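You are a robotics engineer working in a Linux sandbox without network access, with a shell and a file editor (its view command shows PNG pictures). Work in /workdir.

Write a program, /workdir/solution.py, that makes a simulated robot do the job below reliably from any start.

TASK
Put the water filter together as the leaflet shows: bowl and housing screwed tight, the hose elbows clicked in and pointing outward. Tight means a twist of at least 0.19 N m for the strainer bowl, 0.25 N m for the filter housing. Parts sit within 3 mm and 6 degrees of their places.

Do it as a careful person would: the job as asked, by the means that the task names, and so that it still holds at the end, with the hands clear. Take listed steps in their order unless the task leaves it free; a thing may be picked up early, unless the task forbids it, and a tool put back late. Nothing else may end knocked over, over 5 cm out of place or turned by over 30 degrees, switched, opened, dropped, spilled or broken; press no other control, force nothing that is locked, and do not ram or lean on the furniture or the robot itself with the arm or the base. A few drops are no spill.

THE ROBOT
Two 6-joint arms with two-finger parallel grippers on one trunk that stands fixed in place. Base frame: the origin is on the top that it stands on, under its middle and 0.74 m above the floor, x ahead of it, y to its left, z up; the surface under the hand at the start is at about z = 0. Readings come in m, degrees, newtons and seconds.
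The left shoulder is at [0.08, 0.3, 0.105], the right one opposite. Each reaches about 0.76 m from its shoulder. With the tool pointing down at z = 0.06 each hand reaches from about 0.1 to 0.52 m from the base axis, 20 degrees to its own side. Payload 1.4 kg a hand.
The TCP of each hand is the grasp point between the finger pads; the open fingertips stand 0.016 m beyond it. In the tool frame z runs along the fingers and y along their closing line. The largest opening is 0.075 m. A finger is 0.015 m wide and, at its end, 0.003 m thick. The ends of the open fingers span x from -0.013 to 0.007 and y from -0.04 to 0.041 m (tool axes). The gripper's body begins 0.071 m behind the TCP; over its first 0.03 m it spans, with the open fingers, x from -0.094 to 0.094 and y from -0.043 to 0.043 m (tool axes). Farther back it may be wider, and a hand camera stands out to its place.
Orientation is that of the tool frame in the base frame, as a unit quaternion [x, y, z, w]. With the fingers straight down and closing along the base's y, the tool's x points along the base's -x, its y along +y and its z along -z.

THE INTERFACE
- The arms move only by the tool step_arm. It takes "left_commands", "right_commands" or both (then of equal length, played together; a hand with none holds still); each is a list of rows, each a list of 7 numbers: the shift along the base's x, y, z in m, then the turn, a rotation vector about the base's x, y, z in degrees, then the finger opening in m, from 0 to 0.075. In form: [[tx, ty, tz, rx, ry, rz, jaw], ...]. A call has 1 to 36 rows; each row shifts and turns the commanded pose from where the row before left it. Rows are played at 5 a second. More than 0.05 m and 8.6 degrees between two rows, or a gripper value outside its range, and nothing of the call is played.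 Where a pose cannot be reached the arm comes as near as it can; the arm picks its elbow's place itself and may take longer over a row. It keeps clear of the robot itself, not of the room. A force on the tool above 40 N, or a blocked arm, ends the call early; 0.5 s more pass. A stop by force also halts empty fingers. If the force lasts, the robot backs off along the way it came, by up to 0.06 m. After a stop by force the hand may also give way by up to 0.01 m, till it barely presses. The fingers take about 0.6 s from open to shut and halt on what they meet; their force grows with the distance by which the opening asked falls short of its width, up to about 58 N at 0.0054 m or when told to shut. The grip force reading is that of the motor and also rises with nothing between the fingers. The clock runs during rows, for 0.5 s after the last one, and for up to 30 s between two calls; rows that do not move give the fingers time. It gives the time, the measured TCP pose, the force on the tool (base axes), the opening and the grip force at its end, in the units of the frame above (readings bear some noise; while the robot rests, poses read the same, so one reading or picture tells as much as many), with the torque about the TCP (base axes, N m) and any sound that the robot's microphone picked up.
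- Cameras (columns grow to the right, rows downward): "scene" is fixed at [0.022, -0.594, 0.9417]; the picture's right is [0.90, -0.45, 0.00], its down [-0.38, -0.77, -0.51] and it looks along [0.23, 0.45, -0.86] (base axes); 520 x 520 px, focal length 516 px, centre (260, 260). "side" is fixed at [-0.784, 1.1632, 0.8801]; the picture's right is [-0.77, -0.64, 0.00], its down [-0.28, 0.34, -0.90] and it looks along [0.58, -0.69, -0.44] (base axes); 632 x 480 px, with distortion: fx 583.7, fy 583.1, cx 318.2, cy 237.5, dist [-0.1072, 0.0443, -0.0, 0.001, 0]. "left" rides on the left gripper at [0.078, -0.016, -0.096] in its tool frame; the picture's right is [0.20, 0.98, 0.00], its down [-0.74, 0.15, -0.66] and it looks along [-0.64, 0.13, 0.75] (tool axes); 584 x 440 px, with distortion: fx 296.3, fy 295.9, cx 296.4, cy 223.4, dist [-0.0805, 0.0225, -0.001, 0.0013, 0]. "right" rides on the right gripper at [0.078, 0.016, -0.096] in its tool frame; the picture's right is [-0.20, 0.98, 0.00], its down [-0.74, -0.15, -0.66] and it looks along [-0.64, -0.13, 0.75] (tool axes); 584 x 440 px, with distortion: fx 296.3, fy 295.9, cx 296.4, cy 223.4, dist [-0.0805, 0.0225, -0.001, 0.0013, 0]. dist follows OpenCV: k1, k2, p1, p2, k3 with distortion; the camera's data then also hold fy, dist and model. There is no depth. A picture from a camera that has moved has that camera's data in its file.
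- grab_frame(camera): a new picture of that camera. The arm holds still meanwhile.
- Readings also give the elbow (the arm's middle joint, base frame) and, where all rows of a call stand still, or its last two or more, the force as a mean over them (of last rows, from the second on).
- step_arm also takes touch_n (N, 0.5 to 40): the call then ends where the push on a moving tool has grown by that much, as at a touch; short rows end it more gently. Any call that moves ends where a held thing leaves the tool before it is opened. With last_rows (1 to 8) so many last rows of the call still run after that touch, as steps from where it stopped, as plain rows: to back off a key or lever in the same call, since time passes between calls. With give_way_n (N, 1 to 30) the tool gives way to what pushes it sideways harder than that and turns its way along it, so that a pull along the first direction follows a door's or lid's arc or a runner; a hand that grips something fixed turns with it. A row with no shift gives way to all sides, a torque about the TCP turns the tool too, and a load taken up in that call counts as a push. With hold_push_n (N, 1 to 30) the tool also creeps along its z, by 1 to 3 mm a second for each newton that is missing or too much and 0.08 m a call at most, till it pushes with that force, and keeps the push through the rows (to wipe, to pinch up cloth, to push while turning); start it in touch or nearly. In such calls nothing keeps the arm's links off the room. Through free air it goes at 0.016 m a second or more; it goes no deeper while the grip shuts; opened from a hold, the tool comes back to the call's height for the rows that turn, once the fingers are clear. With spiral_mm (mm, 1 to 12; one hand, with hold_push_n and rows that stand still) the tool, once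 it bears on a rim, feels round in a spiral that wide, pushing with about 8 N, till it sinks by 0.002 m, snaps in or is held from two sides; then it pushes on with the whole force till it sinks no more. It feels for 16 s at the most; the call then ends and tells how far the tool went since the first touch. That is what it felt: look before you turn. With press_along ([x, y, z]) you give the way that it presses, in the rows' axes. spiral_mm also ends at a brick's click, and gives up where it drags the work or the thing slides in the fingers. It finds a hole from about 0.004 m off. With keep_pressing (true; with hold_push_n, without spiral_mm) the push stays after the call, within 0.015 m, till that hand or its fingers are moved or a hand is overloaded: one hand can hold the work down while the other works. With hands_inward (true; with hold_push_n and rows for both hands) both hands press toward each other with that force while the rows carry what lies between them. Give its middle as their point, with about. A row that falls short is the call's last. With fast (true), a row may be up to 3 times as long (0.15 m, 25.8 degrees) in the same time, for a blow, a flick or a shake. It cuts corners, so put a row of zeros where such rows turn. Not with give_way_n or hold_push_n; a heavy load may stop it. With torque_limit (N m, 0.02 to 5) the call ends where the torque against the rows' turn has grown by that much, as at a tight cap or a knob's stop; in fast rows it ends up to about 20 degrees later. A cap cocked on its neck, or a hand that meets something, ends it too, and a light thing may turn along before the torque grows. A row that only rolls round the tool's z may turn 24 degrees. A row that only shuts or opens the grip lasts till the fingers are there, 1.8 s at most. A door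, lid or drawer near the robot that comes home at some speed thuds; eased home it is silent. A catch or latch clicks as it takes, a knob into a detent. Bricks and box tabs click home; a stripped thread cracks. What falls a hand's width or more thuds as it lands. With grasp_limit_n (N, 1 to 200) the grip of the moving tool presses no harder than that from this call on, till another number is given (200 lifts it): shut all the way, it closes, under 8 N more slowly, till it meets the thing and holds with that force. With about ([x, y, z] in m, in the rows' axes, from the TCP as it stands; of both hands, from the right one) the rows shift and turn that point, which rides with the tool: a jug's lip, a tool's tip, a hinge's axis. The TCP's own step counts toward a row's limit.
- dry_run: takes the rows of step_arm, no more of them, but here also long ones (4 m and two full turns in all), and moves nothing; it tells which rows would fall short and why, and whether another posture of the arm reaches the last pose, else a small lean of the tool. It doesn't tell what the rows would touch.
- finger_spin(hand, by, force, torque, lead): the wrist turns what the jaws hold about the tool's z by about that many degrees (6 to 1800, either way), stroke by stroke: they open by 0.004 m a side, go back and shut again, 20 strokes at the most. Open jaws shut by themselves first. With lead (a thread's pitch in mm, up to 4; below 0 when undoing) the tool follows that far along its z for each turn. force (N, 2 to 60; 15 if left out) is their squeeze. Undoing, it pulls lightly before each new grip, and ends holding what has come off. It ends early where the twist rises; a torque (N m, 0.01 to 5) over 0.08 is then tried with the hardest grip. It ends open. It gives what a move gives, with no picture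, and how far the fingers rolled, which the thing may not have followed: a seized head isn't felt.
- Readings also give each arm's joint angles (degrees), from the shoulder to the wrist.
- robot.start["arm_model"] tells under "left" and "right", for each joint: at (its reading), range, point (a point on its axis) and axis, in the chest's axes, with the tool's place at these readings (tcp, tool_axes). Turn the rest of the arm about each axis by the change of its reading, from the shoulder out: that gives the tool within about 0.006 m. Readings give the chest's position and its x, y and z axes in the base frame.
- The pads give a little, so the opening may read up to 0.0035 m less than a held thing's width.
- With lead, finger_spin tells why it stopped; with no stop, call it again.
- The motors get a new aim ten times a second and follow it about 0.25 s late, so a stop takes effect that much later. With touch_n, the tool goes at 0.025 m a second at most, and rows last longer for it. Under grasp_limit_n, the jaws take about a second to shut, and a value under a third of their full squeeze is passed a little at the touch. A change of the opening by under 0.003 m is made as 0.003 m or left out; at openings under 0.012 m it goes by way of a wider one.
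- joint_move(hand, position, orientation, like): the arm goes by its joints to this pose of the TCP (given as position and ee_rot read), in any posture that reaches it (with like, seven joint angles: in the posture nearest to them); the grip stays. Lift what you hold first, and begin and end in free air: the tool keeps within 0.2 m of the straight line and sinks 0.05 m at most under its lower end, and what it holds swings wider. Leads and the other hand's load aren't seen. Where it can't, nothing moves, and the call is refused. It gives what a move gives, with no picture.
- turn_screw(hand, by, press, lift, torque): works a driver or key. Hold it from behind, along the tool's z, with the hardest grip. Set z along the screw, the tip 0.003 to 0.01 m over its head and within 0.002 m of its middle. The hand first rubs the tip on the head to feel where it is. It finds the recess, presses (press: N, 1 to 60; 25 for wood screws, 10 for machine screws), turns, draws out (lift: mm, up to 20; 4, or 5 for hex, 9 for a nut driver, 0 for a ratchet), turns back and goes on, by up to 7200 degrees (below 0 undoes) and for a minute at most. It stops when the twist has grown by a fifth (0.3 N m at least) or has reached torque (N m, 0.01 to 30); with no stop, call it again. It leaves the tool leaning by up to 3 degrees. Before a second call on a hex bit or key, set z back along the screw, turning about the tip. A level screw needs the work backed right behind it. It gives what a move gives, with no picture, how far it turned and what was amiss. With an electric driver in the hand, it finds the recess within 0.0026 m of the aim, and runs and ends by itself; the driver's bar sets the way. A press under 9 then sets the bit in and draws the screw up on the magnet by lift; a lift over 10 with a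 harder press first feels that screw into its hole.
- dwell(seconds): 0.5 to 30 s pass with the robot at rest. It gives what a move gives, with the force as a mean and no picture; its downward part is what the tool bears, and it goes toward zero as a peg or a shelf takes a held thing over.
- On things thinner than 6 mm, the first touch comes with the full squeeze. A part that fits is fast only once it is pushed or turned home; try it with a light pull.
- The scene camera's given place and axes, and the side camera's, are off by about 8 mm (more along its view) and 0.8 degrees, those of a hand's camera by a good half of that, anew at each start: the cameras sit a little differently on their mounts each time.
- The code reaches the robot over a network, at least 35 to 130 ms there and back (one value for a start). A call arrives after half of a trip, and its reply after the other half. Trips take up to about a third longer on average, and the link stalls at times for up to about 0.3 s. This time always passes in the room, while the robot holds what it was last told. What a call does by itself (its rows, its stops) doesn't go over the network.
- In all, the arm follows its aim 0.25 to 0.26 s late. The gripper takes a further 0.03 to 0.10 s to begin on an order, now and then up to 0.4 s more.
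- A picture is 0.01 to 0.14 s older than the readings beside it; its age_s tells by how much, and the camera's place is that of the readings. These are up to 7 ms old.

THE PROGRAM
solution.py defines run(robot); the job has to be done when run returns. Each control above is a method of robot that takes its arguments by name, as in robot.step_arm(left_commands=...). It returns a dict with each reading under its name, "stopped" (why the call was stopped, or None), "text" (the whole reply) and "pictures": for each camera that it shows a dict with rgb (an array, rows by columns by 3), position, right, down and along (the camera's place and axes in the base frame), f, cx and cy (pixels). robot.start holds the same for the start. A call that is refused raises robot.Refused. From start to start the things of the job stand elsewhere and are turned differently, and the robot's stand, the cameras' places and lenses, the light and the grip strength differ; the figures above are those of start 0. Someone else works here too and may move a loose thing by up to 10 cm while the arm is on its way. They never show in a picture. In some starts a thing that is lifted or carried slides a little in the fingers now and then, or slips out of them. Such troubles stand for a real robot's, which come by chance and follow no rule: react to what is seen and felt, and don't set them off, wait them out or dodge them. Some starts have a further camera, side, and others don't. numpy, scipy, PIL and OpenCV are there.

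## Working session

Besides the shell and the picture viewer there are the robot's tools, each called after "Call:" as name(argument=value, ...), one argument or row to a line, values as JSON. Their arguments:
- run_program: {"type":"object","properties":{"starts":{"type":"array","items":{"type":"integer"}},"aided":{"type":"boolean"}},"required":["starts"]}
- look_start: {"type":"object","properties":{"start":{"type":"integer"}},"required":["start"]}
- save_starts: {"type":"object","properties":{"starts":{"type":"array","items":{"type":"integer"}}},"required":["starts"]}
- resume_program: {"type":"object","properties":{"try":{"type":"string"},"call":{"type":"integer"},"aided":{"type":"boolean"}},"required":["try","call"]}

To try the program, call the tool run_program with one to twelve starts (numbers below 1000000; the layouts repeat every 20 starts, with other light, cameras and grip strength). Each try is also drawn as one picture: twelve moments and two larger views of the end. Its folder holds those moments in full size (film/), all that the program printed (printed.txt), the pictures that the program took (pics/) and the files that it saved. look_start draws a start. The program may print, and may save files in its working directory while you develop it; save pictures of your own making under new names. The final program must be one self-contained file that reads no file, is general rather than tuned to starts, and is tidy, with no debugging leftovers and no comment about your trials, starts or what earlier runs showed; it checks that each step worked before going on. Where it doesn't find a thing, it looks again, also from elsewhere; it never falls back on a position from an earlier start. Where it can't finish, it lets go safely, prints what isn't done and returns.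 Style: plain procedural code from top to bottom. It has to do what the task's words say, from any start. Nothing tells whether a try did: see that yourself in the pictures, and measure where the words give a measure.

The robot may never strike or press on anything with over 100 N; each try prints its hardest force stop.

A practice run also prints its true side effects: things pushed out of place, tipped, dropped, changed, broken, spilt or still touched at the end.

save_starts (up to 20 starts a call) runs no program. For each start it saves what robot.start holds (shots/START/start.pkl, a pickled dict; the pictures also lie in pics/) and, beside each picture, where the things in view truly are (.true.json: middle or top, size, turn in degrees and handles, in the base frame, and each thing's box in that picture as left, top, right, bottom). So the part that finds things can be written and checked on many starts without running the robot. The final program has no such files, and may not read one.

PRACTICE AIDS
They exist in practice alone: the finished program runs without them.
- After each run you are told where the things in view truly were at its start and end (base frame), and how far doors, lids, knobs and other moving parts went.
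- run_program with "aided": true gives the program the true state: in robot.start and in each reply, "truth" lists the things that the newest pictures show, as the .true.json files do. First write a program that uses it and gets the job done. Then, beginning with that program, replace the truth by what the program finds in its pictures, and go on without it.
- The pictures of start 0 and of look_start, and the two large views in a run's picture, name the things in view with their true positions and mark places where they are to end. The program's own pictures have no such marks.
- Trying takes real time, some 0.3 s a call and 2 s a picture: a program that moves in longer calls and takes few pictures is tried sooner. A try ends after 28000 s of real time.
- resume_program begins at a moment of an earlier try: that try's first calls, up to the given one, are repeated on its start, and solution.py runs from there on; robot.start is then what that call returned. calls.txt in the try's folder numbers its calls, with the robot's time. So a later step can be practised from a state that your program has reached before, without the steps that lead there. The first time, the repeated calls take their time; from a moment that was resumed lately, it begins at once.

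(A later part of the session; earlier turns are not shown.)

```bash
cd /workdir; ls; ls dev dev/src dev/x runs; wc -l dev/src/* dev/x/*; cat dev/build.py
```

```text
dev
pics
runs
shots
solution.py
start0
dev:
build.py
crop.py
g_common.py
g_fing.py
g_head.py
g_head2.py
ground.py
head_fit.pkl
kfit.py
load.py
mont.py
sfm1.py
sfm2.py
sfm_g.pkl
sfm_out.pkl
src
x

dev/src:
00_head.py
10_geometry.py
20_arm.py
30_vision.py
35_hand.py
40_motion.py
50_head.py

dev/x:
base.py
debug.py
e1.py
e2.py
e3.py
e4.py

runs:
002_start0
003_start9
004_start0
005_start0
005_start20
006_start0
007_start0
007_start12
007_start2
007_start3
007_start8
   15 dev/src/00_head.py
   91 dev/src/10_geometry.py
  102 dev/src/20_arm.py
  188 dev/src/30_vision.py
   29 dev/src/35_hand.py
   92 dev/src/40_motion.py
  145 dev/src/50_head.py
   97 dev/x/base.py
   27 dev/x/debug.py
   15 dev/x/e1.py
   23 dev/x/e2.py
   41 dev/x/e3.py
   46 dev/x/e4.py
  911 total
import glob,sys
def lib(upto='89'): return ''.join(open(f).read() for f in sorted(glob.glob('/workdir/dev/src/*.py')) if f.split('/')[-1][:2]<=upto)
if __name__=='__main__':
    if len(sys.argv)>1: s=lib()+open('/workdir/dev/x/debug.py').read()+open('/workdir/dev/x/'+sys.argv[1]+'.py').read()
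    else: s=lib('99').rstrip()+'\n'
    compile(s,'solution.py','exec');open('/workdir/solution.py','w').write(s)
```

```bash
cd /workdir/dev/src; cat 00_head.py 10_geometry.py 20_arm.py 30_vision.py
```

```text
import math

import cv2
import numpy as np
from scipy.spatial.transform import Rotation

MM = 0.001
DEG = math.pi / 180
UP = np.array([0.0, 0.0, 1.0])

job = {}      # the robot, the pictures of the head, what is done
arms = {}     # for each hand: readings, aim, calibration, load
things = {}   # the last known pose of each thing on the bench


# ---------------------------------------------------------------- geometry

def rx(a):
    c, s = math.cos(a), math.sin(a)
    return np.array([[1, 0, 0], [0, c, -s], [0, s, c]])


def ry(a):
    c, s = math.cos(a), math.sin(a)
    return np.array([[c, 0, s], [0, 1, 0], [-s, 0, c]])


def rz(a):
    c, s = math.cos(a), math.sin(a)
    return np.array([[c, -s, 0], [s, c, 0], [0, 0, 1]])


def rotm(v):
    return cv2.Rodrigues(np.array(v, float))[0]


def rotvec(R):
    v = 0.5 * np.array([R[2, 1] - R[1, 2], R[0, 2] - R[2, 0], R[1, 0] - R[0, 1]])
    s, c = math.sqrt(v @ v), 0.5 * (R[0, 0] + R[1, 1] + R[2, 2] - 1)
    if c < -0.99:
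        return Rotation.from_matrix(R).as_rotvec()
    return v * (math.atan2(s, c) / s) if s > 1e-12 else v


def frame(R=None, p=(0, 0, 0)):
    T = np.eye(4)
    if R is not None:
        T[:3, :3] = R
    T[:3, 3] = p
    return T


def shift(x=0.0, y=0.0, z=0.0):
    return frame(None, (x, y, z))


def inv(T):
    return frame(T[:3, :3].T, -T[:3, :3].T @ T[:3, 3])


def apply(T, points):
    return np.asarray(points) @ T[:3, :3].T + T[:3, 3]


def small(x):
    """The pose of a shift x[:3] and a rotation vector x[3:]."""
    return frame(rotm(x[3:6]), x[:3])


def difference(A, B):
    """Shift and rotation vector from pose A to pose B, in A's axes."""
    D = inv(A) @ B
    return np.r_[D[:3, 3], rotvec(D[:3, :3])]


def norm(v):
    return np.linalg.norm(v, axis=-1)


def unit(v):
    v = np.asarray(v, float)
    return v / (norm(v)[..., None] + 1e-12)


def angle(u, v):
    return math.acos(np.clip(unit(u) @ unit(v), -1, 1))


def wrap(a):
    return (a + math.pi) % (2 * math.pi) - math.pi


def axes(z, x):
    """The rotation with this z axis whose x axis is nearest to x."""
    z = unit(z)
    y = np.cross(z, x)
    y = unit(y if norm(y) > 1e-6 else np.cross(z, [0.36, 0.48, 0.8]))
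    return np.c_[np.cross(y, z), y, z]


def between(A, B, k):
    """The pose a fraction k of the straight way from A to B."""
    turn = rotm(k * rotvec(B[:3, :3] @ A[:3, :3].T))
    return frame(turn @ A[:3, :3], A[:3, 3] + k * (B[:3, 3] - A[:3, 3]))


# ---------------------------------------------------------------- the arms
# Joints: base yaw, shoulder, elbow, wrist pitch, wrist yaw, roll; all zero
# with the upper arm upright and the tool pointing down.

SIDE = {"left": 1, "right": -1}
OTHER = {"left": "right", "right": "left"}
LOW = np.radians([-140, -85, -66, -178, -75, -118])
HIGH = np.radians([140, 115, 85, -2, 75, 118])
JOINT_AXIS = (2, 1, 1, 1, 0, 2)
LINK = np.array([[0, 0, 0], [0.02, 0, 0.105], [0, 0, 0.264], [0.245, 0, 0.06], [0, 0, -0.074], [0, 0, 0]])
FLANGE = frame(np.diag([-1.0, 1, -1]), (-0.044, 0, -0.1663))
OPEN = 0.075

# What the readings don't tell: the base's pose, the joints' zero, their sag
# under weight, their play, and the camera's place on the hand.
BASE, ZERO, SAG, PLAY, MOUNT = (slice(k, k + 6) for k in range(0, 30, 6))
ERROR_SPREAD = np.r_[[3 * MM] * 3, [0.7 * DEG] * 3, np.radians([1, 1.5, 1.5, 2, 3, 3]),
                     np.radians([1e-3, 0.05, 0.1, 0.4, 0.8, 1e-3]), np.radians([0.12, 0.04, 0.04, 0.04, 0.08, 0.08]),
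                     [4 * MM] * 3, [0.6 * DEG] * 3]


def base_of(hand):
    return shift(0.06, 0.3 * SIDE[hand], 0)


def links(base, q):
    """The frames of the six joints and the tool, for any array of joint angles."""
    q = np.asarray(q, float)
    T, frames = base, []
    for j, axis in enumerate(JOINT_AXIS):
        step = np.zeros(q.shape[:-1] + (4, 4))
        u, v = (axis + 1) % 3, (axis + 2) % 3
        step[..., u, u] = step[..., v, v] = np.cos(q[..., j])
        step[..., v, u] = np.sin(q[..., j])
        step[..., u, v] = -step[..., v, u]
        step[..., axis, axis] = step[..., 3, 3] = 1
        step[..., :3, 3] = LINK[j]
        T = T @ step
        frames.append(T)
    return frames + [T @ FLANGE]


def solve_joints(base, tool):
    """Joint angles for any array of tool poses; NaN where out of reach."""
    T = inv(base) @ tool @ inv(FLANGE)
    x, y, z = T[..., 0, 3], T[..., 1, 3], T[..., 2, 3]
    yaw = np.arctan2(y, x)
    c, s = np.cos(yaw)[..., None], np.sin(yaw)[..., None]
    out, across = c * T[..., 0, :3] + s * T[..., 1, :3], c * T[..., 1, :3] - s * T[..., 0, :3]
    pitch = np.arctan2(out[..., 2], T[..., 2, 2])
    u = np.hypot(x, y) - LINK[1, 0] - LINK[4, 2] * np.sin(pitch)
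    v = z - LINK[1, 2] - LINK[4, 2] * np.cos(pitch)
    upper, fore = LINK[2, 2], norm(LINK[3])
    cosine = (u * u + v * v - upper ** 2 - fore ** 2) / (2 * upper * fore)
    bend = np.arccos(np.where(abs(cosine) < 1, cosine, np.nan))
    shoulder = np.arctan2(u, v) - np.arctan2(fore * np.sin(bend), upper + fore * cosine)
    elbow = bend - math.atan2(LINK[3, 0], LINK[3, 2])
    return np.stack([yaw, shoulder, elbow, pitch - shoulder - elbow, -np.arcsin(np.clip(across[..., 2], -1, 1)),
                     np.arctan2(across[..., 0], across[..., 1])], -1)


def joint_margin(q):
    """How far the nearest joint is from its end; negative beyond it or out of reach."""
    return np.nan_to_num(np.minimum(q - LOW, HIGH - q), nan=-1.0).min(-1)


def weight_torques(q):
    """Roughly what the arm's own weight asks of each joint, in N m."""
    upper, fore, pitch = q[..., 1], q[..., 1] + q[..., 2], q[..., 1] + q[..., 2] + q[..., 3]
    wrist = -np.sin(pitch) * (1.1 + 0.62 * np.cos(q[..., 4]))
    elbow = wrist + 5.3 * np.cos(fore) + 1.5 * np.sin(fore)
    none = np.zeros_like(pitch)
    return np.stack([none, elbow + 8.4 * np.sin(upper) - 6, elbow - 6, wrist,
                     -0.62 * np.cos(pitch) * np.sin(q[..., 4]), none], -1)


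def true_links(hand, q, drift, error):
    """The true frames of an arm whose motors read q and last moved the way of drift."""
    return links(base_of(hand) @ small(error[BASE]),
                 q + error[ZERO] + error[SAG] * weight_torques(q) + error[PLAY] * drift)


def joints_for(hand, tool, drift=0.0):
    """The motor readings at which the tool truly has this pose."""
    error = arms[hand]["error"]
    q = solve_joints(base_of(hand) @ small(error[BASE]), tool) - error[ZERO]
    return q - error[SAG] * weight_torques(q) - error[PLAY] * drift


def tool_at(hand, q):
    return true_links(hand, q, 0.0, arms[hand]["error"])[-1]


def tool_now(hand):
    arm = arms[hand]
    return true_links(hand, arm["q"], arm["drift"], arm["error"])[-1]


def mount_of(hand):
    return arms[hand]["mount"] @ small(arms[hand]["error"][MOUNT])


# ---------------------------------------------------------------- pictures and edges
# An outline is an array with a row for each point on a thing's visible edges:
# place, direction of the edge, outward direction, and the mix of log colours
# that is greater inside than outside.

GREEN, RED, BLUE = (-1, 1, 0), (1, -1, 0), (-0.7, -0.3, 1)
WHITE, GREY = (0, 0, 1), (-1, 0, 1)
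LIGHT, DARK = (0.33, 0.33, 0.33), (-0.33, -0.33, -0.33)
LENS_LIMIT = 2.2


def pixels(view, points):
    """Where points, given in the camera's axes, fall in the picture."""
    k1, k2, p1, p2 = view["dist"][:4]
    z = np.maximum(points[..., 2], 1e-3)
    x, y = points[..., 0] / z, points[..., 1] / z
    r2 = np.minimum(x * x + y * y, LENS_LIMIT)
    k = 1 + k1 * r2 + k2 * r2 * r2
    return np.stack([view["f"] * (x * k + 2 * p1 * x * y + p2 * (r2 + 2 * x * x)) + view["cx"],
                     view["fy"] * (y * k + p1 * (r2 + 2 * y * y) + 2 * p2 * x * y) + view["cy"]], -1)


def rays(view, uv):
    """Directions, in the camera's axes, in which these pixels look."""
    K = np.array([[view["f"], 0, view["cx"]], [0, view["fy"], view["cy"]], [0, 0, 1]])
    flat = cv2.undistortPoints(np.array(uv, float).reshape(-1, 1, 2), K, view["dist"])[:, 0]
    return unit(np.c_[flat, np.ones(len(flat))])


def on_level(view, uv, height):
    """Where these pixels meet the level of that height."""
    camera = camera_of(view)
    way = rays(view, uv) @ camera[:3, :3].T
    return camera[:3, 3] + way * ((height - camera[2, 3]) / np.minimum(way[:, 2], -0.02))[:, None]


def camera_of(view, error=None):
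    hand = view["hand"]
    error = arms[hand]["error"] if error is None else error
    return true_links(hand, view["q"], view["drift"], error)[-1] @ arms[hand]["mount"] @ small(error[MOUNT])


def lookup(image, uv, outside):
    """The image's values at these pixels."""
    u, v = np.clip(np.rint(np.moveaxis(uv, -1, 0)), -1, 1e4).astype(int)
    height, width = image.shape[:2]
    inside = (u >= 0) & (u < width) & (v >= 0) & (v < height)
    return np.where(inside, image[np.clip(v, 0, height - 1), np.clip(u, 0, width - 1)], outside)


def edge_rows(places, along, outward, tone):
    rows = np.empty((len(places), 12))
    rows[:, 0:3], rows[:, 3:6], rows[:, 6:9], rows[:, 9:12] = places, along, outward, tone
    return rows


def circle(x, y, z, radius, tone, count=32):
    a = np.arange(count) * 2 * math.pi / count
    out = np.c_[np.cos(a), np.sin(a), np.zeros(count)]
    return edge_rows(out * radius + [x, y, z], np.cross(UP, out), out, tone)


def segment(start, end, outward, tone, count):
    start, end = np.array(start, float), np.array(end, float)
    return edge_rows(start + (end - start) * ((np.arange(count) + 0.5) / count)[:, None], unit(end - start), outward, tone)


def facing(rows, eye):
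    """Above zero where an edge's outward direction is toward the eye."""
    return (unit(eye - rows[:, :3]) * rows[:, 6:9]).sum(1)


def flanks(x, y, low, high, radius, tone, eye, count=8):
    """The two lines that bound an upright cylinder."""
    away = math.hypot(eye[0] - x, eye[1] - y)
    if away < 1.5 * radius or away < 0.15 * abs(eye[2] - high):
        return np.zeros((0, 12))
    lines = []
    for side in (-1, 1):
        a = math.atan2(eye[1] - y, eye[0] - x) + side * math.acos(radius / away)
        out = np.array([math.cos(a), math.sin(a), 0])
        lines.append(segment(out * radius + [x, y, low], out * radius + [x, y, high], out, tone, count))
    return np.vstack(lines)


def moved(T, rows):
    return np.c_[apply(T, rows[:, :3]), rows[:, 3:6] @ T[:3, :3].T, rows[:, 6:9] @ T[:3, :3].T, rows[:, 9:]]


# A solid is ("tube", pose, (radius, half length)) or ("box", pose, half sizes).

def tube(radius, low, high, x=0.0, y=0.0):
    return "tube", shift(x, y, (low + high) / 2), np.array([radius, (high - low) / 2])


def box(low, high):
    low, high = np.array(low, float), np.array(high, float)
    return "box", frame(None, (low + high) / 2), (high - low) / 2


def placed(T, solids):
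    return [(kind, T @ pose, size) for kind, pose, size in solids]


def hidden(points, eye, solids, pad=0.0):
    """Which points lie behind or in one of the solids, seen from the eye (or eyes)."""
    result = np.zeros(np.broadcast_shapes(np.shape(points), np.shape(eye))[:-1], bool)
    for kind, pose, size in solids:
        back = inv(pose)
        p = apply(back, points)
        d = apply(back, eye) - p + 1e-12
        p = np.broadcast_to(p, d.shape)
        half = size + pad
        if kind == "box":
            a, b = (-half - p) / d, (half - p) / d
            enter, leave = np.minimum(a, b).max(-1), np.maximum(a, b).min(-1)
        else:
            A, B = (d[..., :2] ** 2).sum(-1), (p[..., :2] * d[..., :2]).sum(-1)
            root = np.sqrt(np.maximum(B * B - A * ((p[..., :2] ** 2).sum(-1) - half[0] ** 2), 0))
            a, b = (-half[1] - p[..., 2]) / d[..., 2], (half[1] - p[..., 2]) / d[..., 2]
            enter, leave = np.maximum((-B - root) / A, np.minimum(a, b)), np.minimum((-B + root) / A, np.maximum(a, b))
        result |= np.maximum(enter, 0) < np.minimum(leave, 1)
    return result


def seek_edges(rgb, uv, normal, tone, reach):
    """How far along each normal the edge lies, in pixels, and how strong it is."""
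    steps = np.arange(-reach - 3, reach + 3.01, 0.5)
    grid = uv[:, None] + steps[None, :, None] * normal[:, None]
    beside = (normal[:, ::-1] * [0.8, -0.8])[:, None]
    profile = sum(cv2.remap(rgb, (grid + k * beside).astype(np.float32), None, cv2.INTER_LINEAR,
                            borderMode=cv2.BORDER_REPLICATE).astype(np.float32) for k in (-1, 0, 1)) / 3
    level = np.einsum("nsc,nc->ns", np.log(profile + 12), tone)
    drop = level[:, 4:-8] - level[:, 8:-4]
    best = np.argmax(drop * np.exp(-0.5 * (steps[6:-6] / (reach + 1)) ** 2), 1)
    row = np.arange(len(best))
    window = profile[row[:, None], best[:, None] + np.arange(1, 12)]
    inside, outside = window[:, :2].mean(1), window[:, -2:].mean(1)
    contrast = inside - outside
    share = np.einsum("nsc,nc->ns", window[:, 2:-2] - outside[:, None], contrast) / ((contrast ** 2).sum(1)[:, None] + 1e-6)
    return steps[best + 6] + 0.5 * (np.clip(share, -0.2, 1.2).sum(1) - 3.5), drop[row, best]


def match_edges(view, seen, outline, reach, screens=(), masked=True):
    """Compares a thing's outline with the picture. seen is its pose in the camera's
    axes, screens are solids in those axes that may hide it. Returns the edges' offsets,
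    their change with the pose, and whether each was found at all."""
    rows = outline(inv(seen)[:3, 3])
    points = apply(seen, rows[:, :3])
    uv = pixels(view, points)
    keep = (points[:, 2] > 0.03) & ~lookup(view["mask"] if masked else view["border"], uv, True)
    keep &= ~hidden(points, np.zeros(3), screens, 1.5 * MM)
    rows, points, uv = rows[keep], points[keep], uv[keep]
    if len(rows) < 4:
        return np.zeros(0), np.zeros((0, 6)), np.zeros(0, bool)
    slope = np.stack([pixels(view, points + 1e-6 * seen[:3, k]) - uv for k in range(3)], -1) / 1e-6
    normal = unit(np.einsum("nik,nk->ni", slope, rows[:, 3:6]))[:, ::-1] * [1, -1]
    pull = np.einsum("ni,nik->nk", normal, slope)
    sign = np.where((pull * rows[:, 6:9]).sum(1) < 0, -1, 1)[:, None]
    offset, strength = seek_edges(view["rgb"], uv, normal * sign, rows[:, 9:], reach)
    return offset, np.c_[pull, np.cross(rows[:, :3], pull)] * sign, strength > 0.07


def fit_pose(pose, prior, outline, sights, reaches=(8, 5, 3, 2), masked=True):
    """Moves a thing from pose until its outline lies on the edges in all sights
    (view, camera pose, screens). prior is the information matrix that ties it to
    where it began. Returns the pose, the edges' information, the share of edges
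    that fit, and their number."""
    start, edge_noise = pose, 0.8
    for reach in reaches:
        found = [match_edges(view, inv(camera) @ pose, outline, reach, placed(inv(camera), screens), masked)
                 for view, camera, screens in sights]
        offset, slope, good = (np.concatenate(x) for x in zip(*found))
        step, drawn = np.zeros(6), difference(start, pose)
        for scale in (1.0, 0.5, 0.3, 0.2, 0.2):
            weight = good / (1 + ((offset - slope @ step) / (scale * reach + 0.1)) ** 2) ** 2 / edge_noise ** 2
            info = slope.T @ (slope * weight[:, None])
            step = np.linalg.solve(info + prior, slope.T @ (weight * offset) - prior @ drawn)
        pose = pose @ small(step)
    fits = int((good & (abs(offset - slope @ step) < 0.9)).sum())
    return pose, info, fits / max(len(offset), 1), fits


def spread(place, turn):
    """An information matrix from standard deviations along and about a thing's axes."""
    return np.diag(1 / np.r_[np.broadcast_to(place, 3), np.broadcast_to(turn, 3)] ** 2)
```

```bash
cd /workdir/dev/src; cat 35_hand.py 40_motion.py 50_head.py ../x/debug.py ../x/e4.py
```

```text
# ---------------------------------------------------------------- the hand's shape

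# Sections through a finger: z, its back and front x, its inner and outer y from the pad.
FINGER = np.array([[16, -4, 5, 0, 1.6], [9, -12, 7, 0, 2.6], [-12, -30, 7.5, 0.8, 5], [-35, -50, 7.5, 1.8, 14.5],
                   [-53, -70, 8, 2.5, 22], [-71, -94, 8, 2.5, 26]]) * MM


def finger_corners(side, gap):
    """The four corners of each section of one finger, in the tool's axes."""
    return np.array([[[x, side * (gap / 2 + y), z] for x in (back, front) for y in (inner, outer)]
                     for z, back, front, inner, outer in FINGER])


def hand_mask(view, margin=4):
    """The pixels that the camera's own hand covers, and the picture's rim."""
    mask = np.zeros(view["rgb"].shape[:2], np.uint8)
    back = inv(mount_of(view["hand"]))
    pieces = []
    for side in (-1, 1):
        corners = finger_corners(side, view["gap"])
        pieces += [corners[k:k + 2].reshape(-1, 3) for k in range(len(corners) - 1)]
    half = max(view["gap"] / 2 + 0.027, 0.05)
    for y in np.linspace(-half, half, 5)[:-1]:
        pieces.append(np.array([[x, y + dy, z] for x in (-0.094, 0.006) for dy in (0, half / 2) for z in (-0.069, -0.1)]))
    for piece in pieces:
        cv2.fillConvexPoly(mask, cv2.convexHull(np.rint(pixels(view, apply(back, piece))).astype(np.int32)), 1)
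    return (cv2.dilate(mask, cv2.getStructuringElement(cv2.MORPH_ELLIPSE, (2 * margin + 1,) * 2)) > 0) | view["border"]


# ---------------------------------------------------------------- talking to the robot

def take_readings(reply):
    for hand, arm in arms.items():
        s, j = SIDE[hand], reply[hand + "_joint angles"]
        q = np.radians([-s * j[0], j[1], j[3] - 90, j[4] - 90, s * (j[5] - 90), s * j[6]])
        read = frame(links(base_of(hand), q)[-1][:3, :3], reply[hand + "_position"])
        refined = solve_joints(base_of(hand), read)
        arm["q"] = refined if np.all(abs(refined - q) < DEG) else q
        arm["gap"] = reply[hand + "_finger_gap"]
        arm["force"] = np.array(reply.get(hand + "_mean force", reply[hand + "_force"]))
        arm["torque"] = np.array(reply[hand + "_ft_torque"])
    return reply


def set_up(robot):
    job.clear()
    things.clear()
    job.update(robot=robot, sightings=[], done=[], random=np.random.default_rng(0))
    for hand in SIDE:
        arms[hand] = dict(drift=np.zeros(6), error=np.zeros(30), jaw=OPEN, load=None, fingers=[])
    take_readings(robot.start)
    for hand, arm in arms.items():
        picture = robot.start["pictures"][hand]
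        camera = frame(axes(picture["along"], picture["right"]), picture["position"])
        arm["mount"] = inv(links(base_of(hand), arm["q"])[-1]) @ camera
        arm["aim"] = arm["q"]
        arm["lens"] = lens_of(picture)


def lens_of(picture):
    border = np.ones(picture["rgb"].shape[:2], bool)
    border[4:-4, 4:-4] = False
    return dict(f=picture["f"], fy=picture.get("fy", picture["f"]), cx=picture["cx"], cy=picture["cy"],
                dist=np.array(picture.get("dist", np.zeros(5)), float), border=border)


def snap(hand):
    """A new view from this hand's camera."""
    arm = arms[hand]
    picture = job["robot"].grab_frame(camera=hand)["pictures"][hand]
    view = dict(arm["lens"], rgb=np.ascontiguousarray(picture["rgb"][..., :3], np.uint8), hand=hand,
                q=arm["q"], drift=arm["drift"], gap=arm["gap"])
    view["mask"] = hand_mask(view)
    return view


def rows_for(hand, path):
    poses = links(base_of(hand), np.array([arms[hand]["aim"], *path]))[-1]
    return [[*map(float, B[:3, 3] - A[:3, 3]), *map(float, np.degrees(rotvec(B[:3, :3] @ A[:3, :3].T))),
             float(arms[hand]["jaw"])] for A, B in zip(poses, poses[1:])]


def play(hand, path, rest=2, **options):
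    """Sends the arm through these joint angles. Returns the last reply; its "cut"
    tells whether the move ended early."""
    arm = arms[hand]
    path = list(path) + [path[-1]] * rest
    while True:
        part, path = path[:36], path[36:]
        reply = take_readings(job["robot"].step_arm(**{hand + "_commands": rows_for(hand, part)}, **options))
        reply["cut"] = bool(reply["stopped"]) or "out of reach" in reply["text"]
        for q in [arm["q"]] if reply["cut"] else part:
            arm["drift"] = np.clip(arm["drift"] + (q - arm["aim"]) / (0.4 * DEG), -1, 1)
            arm["aim"] = q
        if reply["cut"] or not path:
            return reply


def joint_line(hand, start, goal, step=0.03, turn=7 * DEG):
    """Rows of joint angles from start to goal that ease in and out."""
    count = 1
    while True:
        k = np.linspace(0, 1, count + 1)
        path = start + (goal - start) * (0.5 * k + 0.25 * (1 - np.cos(math.pi * k)))[:, None]
        poses = links(base_of(hand), path)[-1]
        cosines = (np.einsum("nij,nij->n", poses[1:, :3, :3], poses[:-1, :3, :3]) - 1) / 2
        over = max(norm(np.diff(poses[:, :3, 3], axis=0)).max() / step, math.acos(min(cosines.min(), 1)) / turn)
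        if over <= 1:
            return list(path[1:])
        count = max(count + 1, int(count * over))


def swing(hand, goal, **options):
    return play(hand, joint_line(hand, arms[hand]["aim"], np.asarray(goal)), **options)


def set_jaw(hand, gap, **options):
    arms[hand]["jaw"] = min(max(gap, 0.0), OPEN)
    return play(hand, [arms[hand]["aim"]], rest=3, **options)


# ---------------------------------------------------------------- the filter head
# Its frame lies on the bench under its middle, with x from IN to OUT.

HEAD_TOP = 0.042
PORT = {"green elbow": -0.124, "orange elbow": 0.124}
# x, radius and top of the threaded boss; radius and top of its spigot; radius of the spigot's dark bore
SMALL_BOSS = (-0.048, 0.019, 0.054, 0.009, 0.064, 0.0056)
LARGE_BOSS = (0.045, 0.023, 0.058, 0.006, 0.068, 0.0026)
BOARD = box((-0.172, -0.06, 0), (0.172, 0.06, 0.012))
HEAD_BODY = box((-0.148, -0.036, 0), (0.148, 0.036, HEAD_TOP))
BOSSES = [solid for x, r, top, rs, tip, _ in (SMALL_BOSS, LARGE_BOSS)
          for solid in (tube(r, HEAD_TOP, top, x), tube(rs, top, tip, x))]


def head_outline(eye):
    flat, raised = [], []
    for x, tone in ((PORT["green elbow"], GREEN), (PORT["orange elbow"], RED)):
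        flat += [circle(x, 0, HEAD_TOP, 0.014, tone, 40), circle(x, 0, HEAD_TOP, 0.0067, -np.array(tone), 20)]
    for x, _, top, radius, tip, bore in (SMALL_BOSS, LARGE_BOSS):
        foot = circle(x, 0, top, radius, LIGHT)
        raised += [circle(x, 0, tip, bore, DARK, 20), foot[facing(foot, eye) > 0.2],
                   flanks(x, 0, top + 0.001, tip - 0.003, radius, WHITE, eye, 4)]
    rounding = 0.003
    for out, across, length in (((1, 0, 0), 0.148, 0.028), ((-1, 0, 0), 0.148, 0.028),
                                ((0, 1, 0), 0.036, 0.14), ((0, -1, 0), 0.036, 0.14)):
        out = np.array(out, float)
        along = np.cross(UP, out)
        far = eye @ out < across
        middle = out * (across - rounding) + UP * (HEAD_TOP - rounding if far else 0.012 + rounding)
        normal = unit(np.cross(along, eye - middle))
        normal *= np.sign(normal @ out)
        middle = middle + normal * rounding
        flat.append(segment(middle - along * length, middle + along * length, normal, GREY, int(length / 0.0045)))
    screws = np.vstack([circle(x, y, 0.012, 0.0041, GREY, 10) for x in (-0.159, 0.159) for y in (-0.048, 0.048)])
    flat = np.vstack(flat + [screws[~hidden(screws[:, :3], eye, [HEAD_BODY], 2 * MM)]])
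    return np.vstack([flat[~hidden(flat[:, :3], eye, BOSSES, 2 * MM)]] + raised)


def colours(view):
    """Log brightness, and log redness and blueness against the bench's wood."""
    if "colours" not in view:
        logs = np.log(cv2.GaussianBlur(view["rgb"].astype(np.float32), (0, 0), 0.9) + 8)
        maps = np.dstack([logs[..., 1], logs[..., 0] - logs[..., 1], logs[..., 2] - logs[..., 1]])
        sample = maps[::6, ::6][~view["mask"][::6, ::6]]
        woody = (sample[:, 1] > 0) & (sample[:, 1] < 0.5) & (sample[:, 2] < -0.25) & (sample[:, 2] > -1)
        if woody.sum() > 150:
            arms[view["hand"]]["wood"] = np.median(sample[woody], 0)
        view["colours"] = maps - arms[view["hand"]].get("wood", np.array([4.9, 0.22, -0.52], np.float32))
    return np.moveaxis(view["colours"], -1, 0)


def blobs(mask, least):
    """The connected patches of a mask, as arrays of pixels, largest first."""
    count, labels, stats, _ = cv2.connectedComponentsWithStats(mask.astype(np.uint8))
    found = []
    for k in sorted(range(1, count), key=lambda k: -stats[k, 4]):
        x, y, w, h, area = stats[k]
        if area >= least:
            found.append(np.argwhere(labels[y:y + h, x:x + w] == k)[:, ::-1] + [x, y])
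    return found


def port_marks(view):
    """The pixels of the middles of green and of orange rings on dark grey."""
    light, red, blue = colours(view)
    grey = (blue > 0.25) & (red < -0.05) & (light < 0)
    marks = []
    for mask in ((red < -0.55) & (blue < 0.6), (red > 0.25) & (blue < 0.1)):
        marks.append([])
        for patch in blobs(mask & ~view["mask"], 25)[:12]:
            rim = cv2.convexHull(patch)[:, 0].astype(float)
            middle = (rim.max(0) + rim.min(0)) / 2
            size = np.ptp(on_level(view, rim, HEAD_TOP), axis=0)[:2]
            around = lookup(grey, middle + 1.35 * (rim - middle), False).mean()
            if size.min() > 0.019 and size.max() < 0.042 and around > 0.55 and not lookup(mask, middle, True):
                marks[-1].append(middle)
    return marks


def head_from_ports(view):
    """The head's pose as its two ports give it in this view, or None."""
    eye = camera_of(view)[:3, 3]
    green, orange = port_marks(view)
    for a in green:
        for b in orange:
            ends = on_level(view, [a, b], HEAD_TOP)
            scale = 2 * PORT["orange elbow"] / norm(ends[1] - ends[0])
            if 0.8 < scale < 1.25:
                ends = eye + scale * (ends - eye)
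                return frame(axes(UP, ends[1] - ends[0]), ends.mean(0) - UP * HEAD_TOP)
    return None


def sight_head(view, screens=(), sure=True):
    """Measures the head in a view and keeps that for the calibration. Returns the
    measured pose in the camera's axes, or None."""
    camera = camera_of(view)
    pose = things.get("head") if sure else head_from_ports(view)
    if pose is None:
        return None
    prior, reaches = (spread(4 * MM, 1.5 * DEG), (7, 4, 2, 2)) if sure else (spread(15 * MM, 5 * DEG), (12, 9, 6, 4, 2, 2))
    pose, info, share, count = fit_pose(pose, prior, head_outline, [(view, camera, screens)], reaches)
    if share < 0.7 or count < 70:
        return None
    seen = inv(camera) @ pose
    things.setdefault("head", frame(axes(UP, pose[:3, 0]), pose[:3, 3] * [1, 1, 0]))
    job["sightings"].append(dict(hand=view["hand"], q=view["q"], drift=view["drift"], seen=seen, info=info))
    return seen


def calibrate():
    """Fits both arms' errors and the head's place to all sightings of the head and the fingers."""
    offset = {"left": 3, "right": 33}
    for _ in range(3):
        x = np.r_[0, 0, 0, arms["left"]["error"], arms["right"]["error"]]
        H = np.diag(1 / np.r_[1, 1, 1, ERROR_SPREAD, ERROR_SPREAD] ** 2)
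        g = -H @ x
        for hand, arm in arms.items():
            k = slice(offset[hand] + MOUNT.start, offset[hand] + MOUNT.stop)
            for value, info in arm["fingers"]:
                H[k, k] += info
                g[k] += info @ (value - x[k])
        for s in job["sightings"]:
            def misfit(error):
                return difference(s["seen"], inv(camera_of(s, error)) @ things["head"])
            error = arms[s["hand"]]["error"]
            r = misfit(error)
            if "slope" not in s or abs(error - s["at"]).max() > DEG:
                s["at"], s["slope"] = error, np.array([misfit(error + 1e-6 * e) - r for e in np.eye(30)]).T / 1e-6
            J = np.zeros((6, 63))
            J[0, 0] = J[1, 1] = J[5, 2] = 1
            J[:, offset[s["hand"]]:offset[s["hand"]] + 30] = s["slope"]
            joints = s["slope"][:, ZERO] * 0.05 * DEG
            W = s["info"] @ np.linalg.inv(np.eye(6) + (joints @ joints.T + np.diag([0.15 * MM] * 3 + [0.04 * DEG] * 3) ** 2) @ s["info"])
            s["misfit"], s["chi"] = r, r @ W @ r
            W = W / (1 + s["chi"] / 30) if s.get("fitted") else W
            s["fitted"] = True
            H += J.T @ W @ J
            g -= J.T @ W @ r
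        step = np.linalg.solve(H, g)
        things["head"] = things["head"] @ frame(rz(step[2]), (step[0], step[1], 0))
        for hand, arm in arms.items():
            arm["error"] = arm["error"] + step[offset[hand]:offset[hand] + 30]


import pickle,time,copy,traceback
np.set_printoptions(precision=4,suppress=True,linewidth=170)
DBG={'views':[],'calls':[],'truth':{}}
def _state(): return copy.deepcopy(dict(arms={h:{k:v for k,v in a.items() if k not in('lens','fingers')} for h,a in arms.items()},things=things))
def _truth(r):
    t=r.get('truth')
    if t: DBG['truth']=t
_snap=snap
def snap(hand):
    v=_snap(hand)
    d={k:x for k,x in v.items() if k not in('rgb','mask','border')};d['state']=_state();d['truth']=DBG['truth'];d['call']=len(DBG['calls'])
    v['n']=len(DBG['views']);DBG['views'].append(d);return v
class Spy:
    def __init__(s,robot): s._r=robot;s.start=robot.start;s.Refused=robot.Refused;_truth(robot.start)
    def __getattr__(s,name):
        def f(**kw):
            r=getattr(s._r,name)(**kw);_truth(r)
            DBG['calls'].append((name,kw,{k:v for k,v in r.items() if k not in('pictures','truth')}))
            if name!='dry_run' and (r['stopped'] or 'out of reach' in r['text']): print('   [call',len(DBG['calls']),name,'stopped:',r['stopped'],[l for l in r['text'].split('\n') if 'out of reach' in l],']')
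            return r
        return f
def dump():
    DBG['end']=_state();DBG['sightings']=job.get('sightings');DBG['fingers']={h:a['fingers'] for h,a in arms.items()}
    pickle.dump(DBG,open('dbg.pkl','wb'))
def mm(x): return (np.asarray(x)*1000).round(1)
def dg(x): return np.degrees(x).round(1)
def tool_pose(p,yaw=0,tilt=0,roll=0): return frame(rz(np.radians(yaw))@ry(-np.radians(tilt))@rz(np.radians(roll))@np.diag([-1.,1,-1]),p)
GP=np.array([[0,.04,.016],[0,-.04,.016],[0.094,.043,-.071],[0.094,-.043,-.071],[-0.094,.06,-.071],[-0.094,-.06,-.071],[0,.08,-.06],[0,-.08,-.06],[-0.044,0,-0.17]])
def path_ok(h,a0,a1,zmin,xmax):
    for k in np.linspace(0,1,12):
        P=apply(tool_at(h,a0+(a1-a0)*k),GP)
        if P[:,2].min()<zmin or (P[:,0]-np.clip(P[:,2],0,0.27)*0.3).max()>xmax: return False
    return True
def run(robot):
  try:
    set_up(Spy(robot));rng=job['random']
    park={h:np.radians([25*SIDE[h],-10,5,-10,0,0]) for h in SIDE}
    for h in SIDE: swing(h,park[h])
    for h in SIDE:
        s=SIDE[h]
        swing(h,np.radians([25*s,-25,22,-5,0,0]))
        for j in (0.075,0.06,0.045,0.03,0.015,0.0):
            set_jaw(h,j);snap(h)
        vs=[]
        for q in [(75,-25,22,-5,0,0),(35,-25,22,-5,0,0),(-5,-25,22,-5,0,0),(-35,-25,22,-5,0,0),(-65,-20,15,-5,0,0),(-55,0,-3,-5,0,-25),(-35,0,-3,-5,0,35),(-5,5,-5,-5,0,0),(30,5,-5,-5,0,0)]:
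            swing(h,np.radians(q)*[s,1,1,1,s,s],rest=3);v=snap(h);vs.append(v)
            r=sight_head(v,sure=False);print(h,q,[len(m) for m in port_marks(v)],r is not None)
            if r is not None: calibrate()
        if 'head' not in things: print('no head');continue
        print(things['head'][:3,3],dg(math.atan2(things['head'][1,0],things['head'][0,0])))
        swing(h,np.radians([-30*s,-5,0,-10,0,0]))
        n=0;tries=0
        while n<14 and tries<30000:
            tries+=1
            tgt=apply(things['head'],[rng.uniform(-.05,.05),0,0.04])
            T=tool_pose([0,0,0],rng.uniform(-100,60)*s,rng.uniform(-10,55),rng.uniform(-150,150));C=T@mount_of(h)
            d=C[:3,:3]@unit([rng.uniform(-.2,.2),rng.uniform(-0.4,-0.2),1])
            if d[2]>-0.6: continue
            T[:3,3]=tgt-d*rng.uniform(0.17,0.3)-C[:3,3]
            q=joints_for(h,T)
            if joint_margin(q)<4*DEG or not path_ok(h,arms[h]['aim'],q,0.105,0.43) or q[0]*s<-1.4: continue
            swing(h,q,rest=3);v=snap(h);n+=1
            r=sight_head(v,sure=False)
            if r is None: r=sight_head(v);how='pred'
            else: how='ports'
            if r is not None:
                d=difference(things['head'],camera_of(v)@r);calibrate();print(h,dg(q),how,mm(d[:3]),dg(d[3:]),round(job['sightings'][-1]['chi'],1))
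            else: print(h,dg(q),'failed')
        swing(h,np.radians([-30*s,-5,0,-10,0,0]));swing(h,park[h])
    for h in SIDE:
        e=arms[h]['error'];print(h,'base',mm(e[:3]),dg(e[3:6]),'zero',dg(e[ZERO]),'sag',np.degrees(e[SAG]).round(2),'play',np.degrees(e[PLAY]).round(2),'mount',mm(e[24:27]),dg(e[27:]))
    print([round(s['chi']) for s in job['sightings']])
  finally: dump()
```

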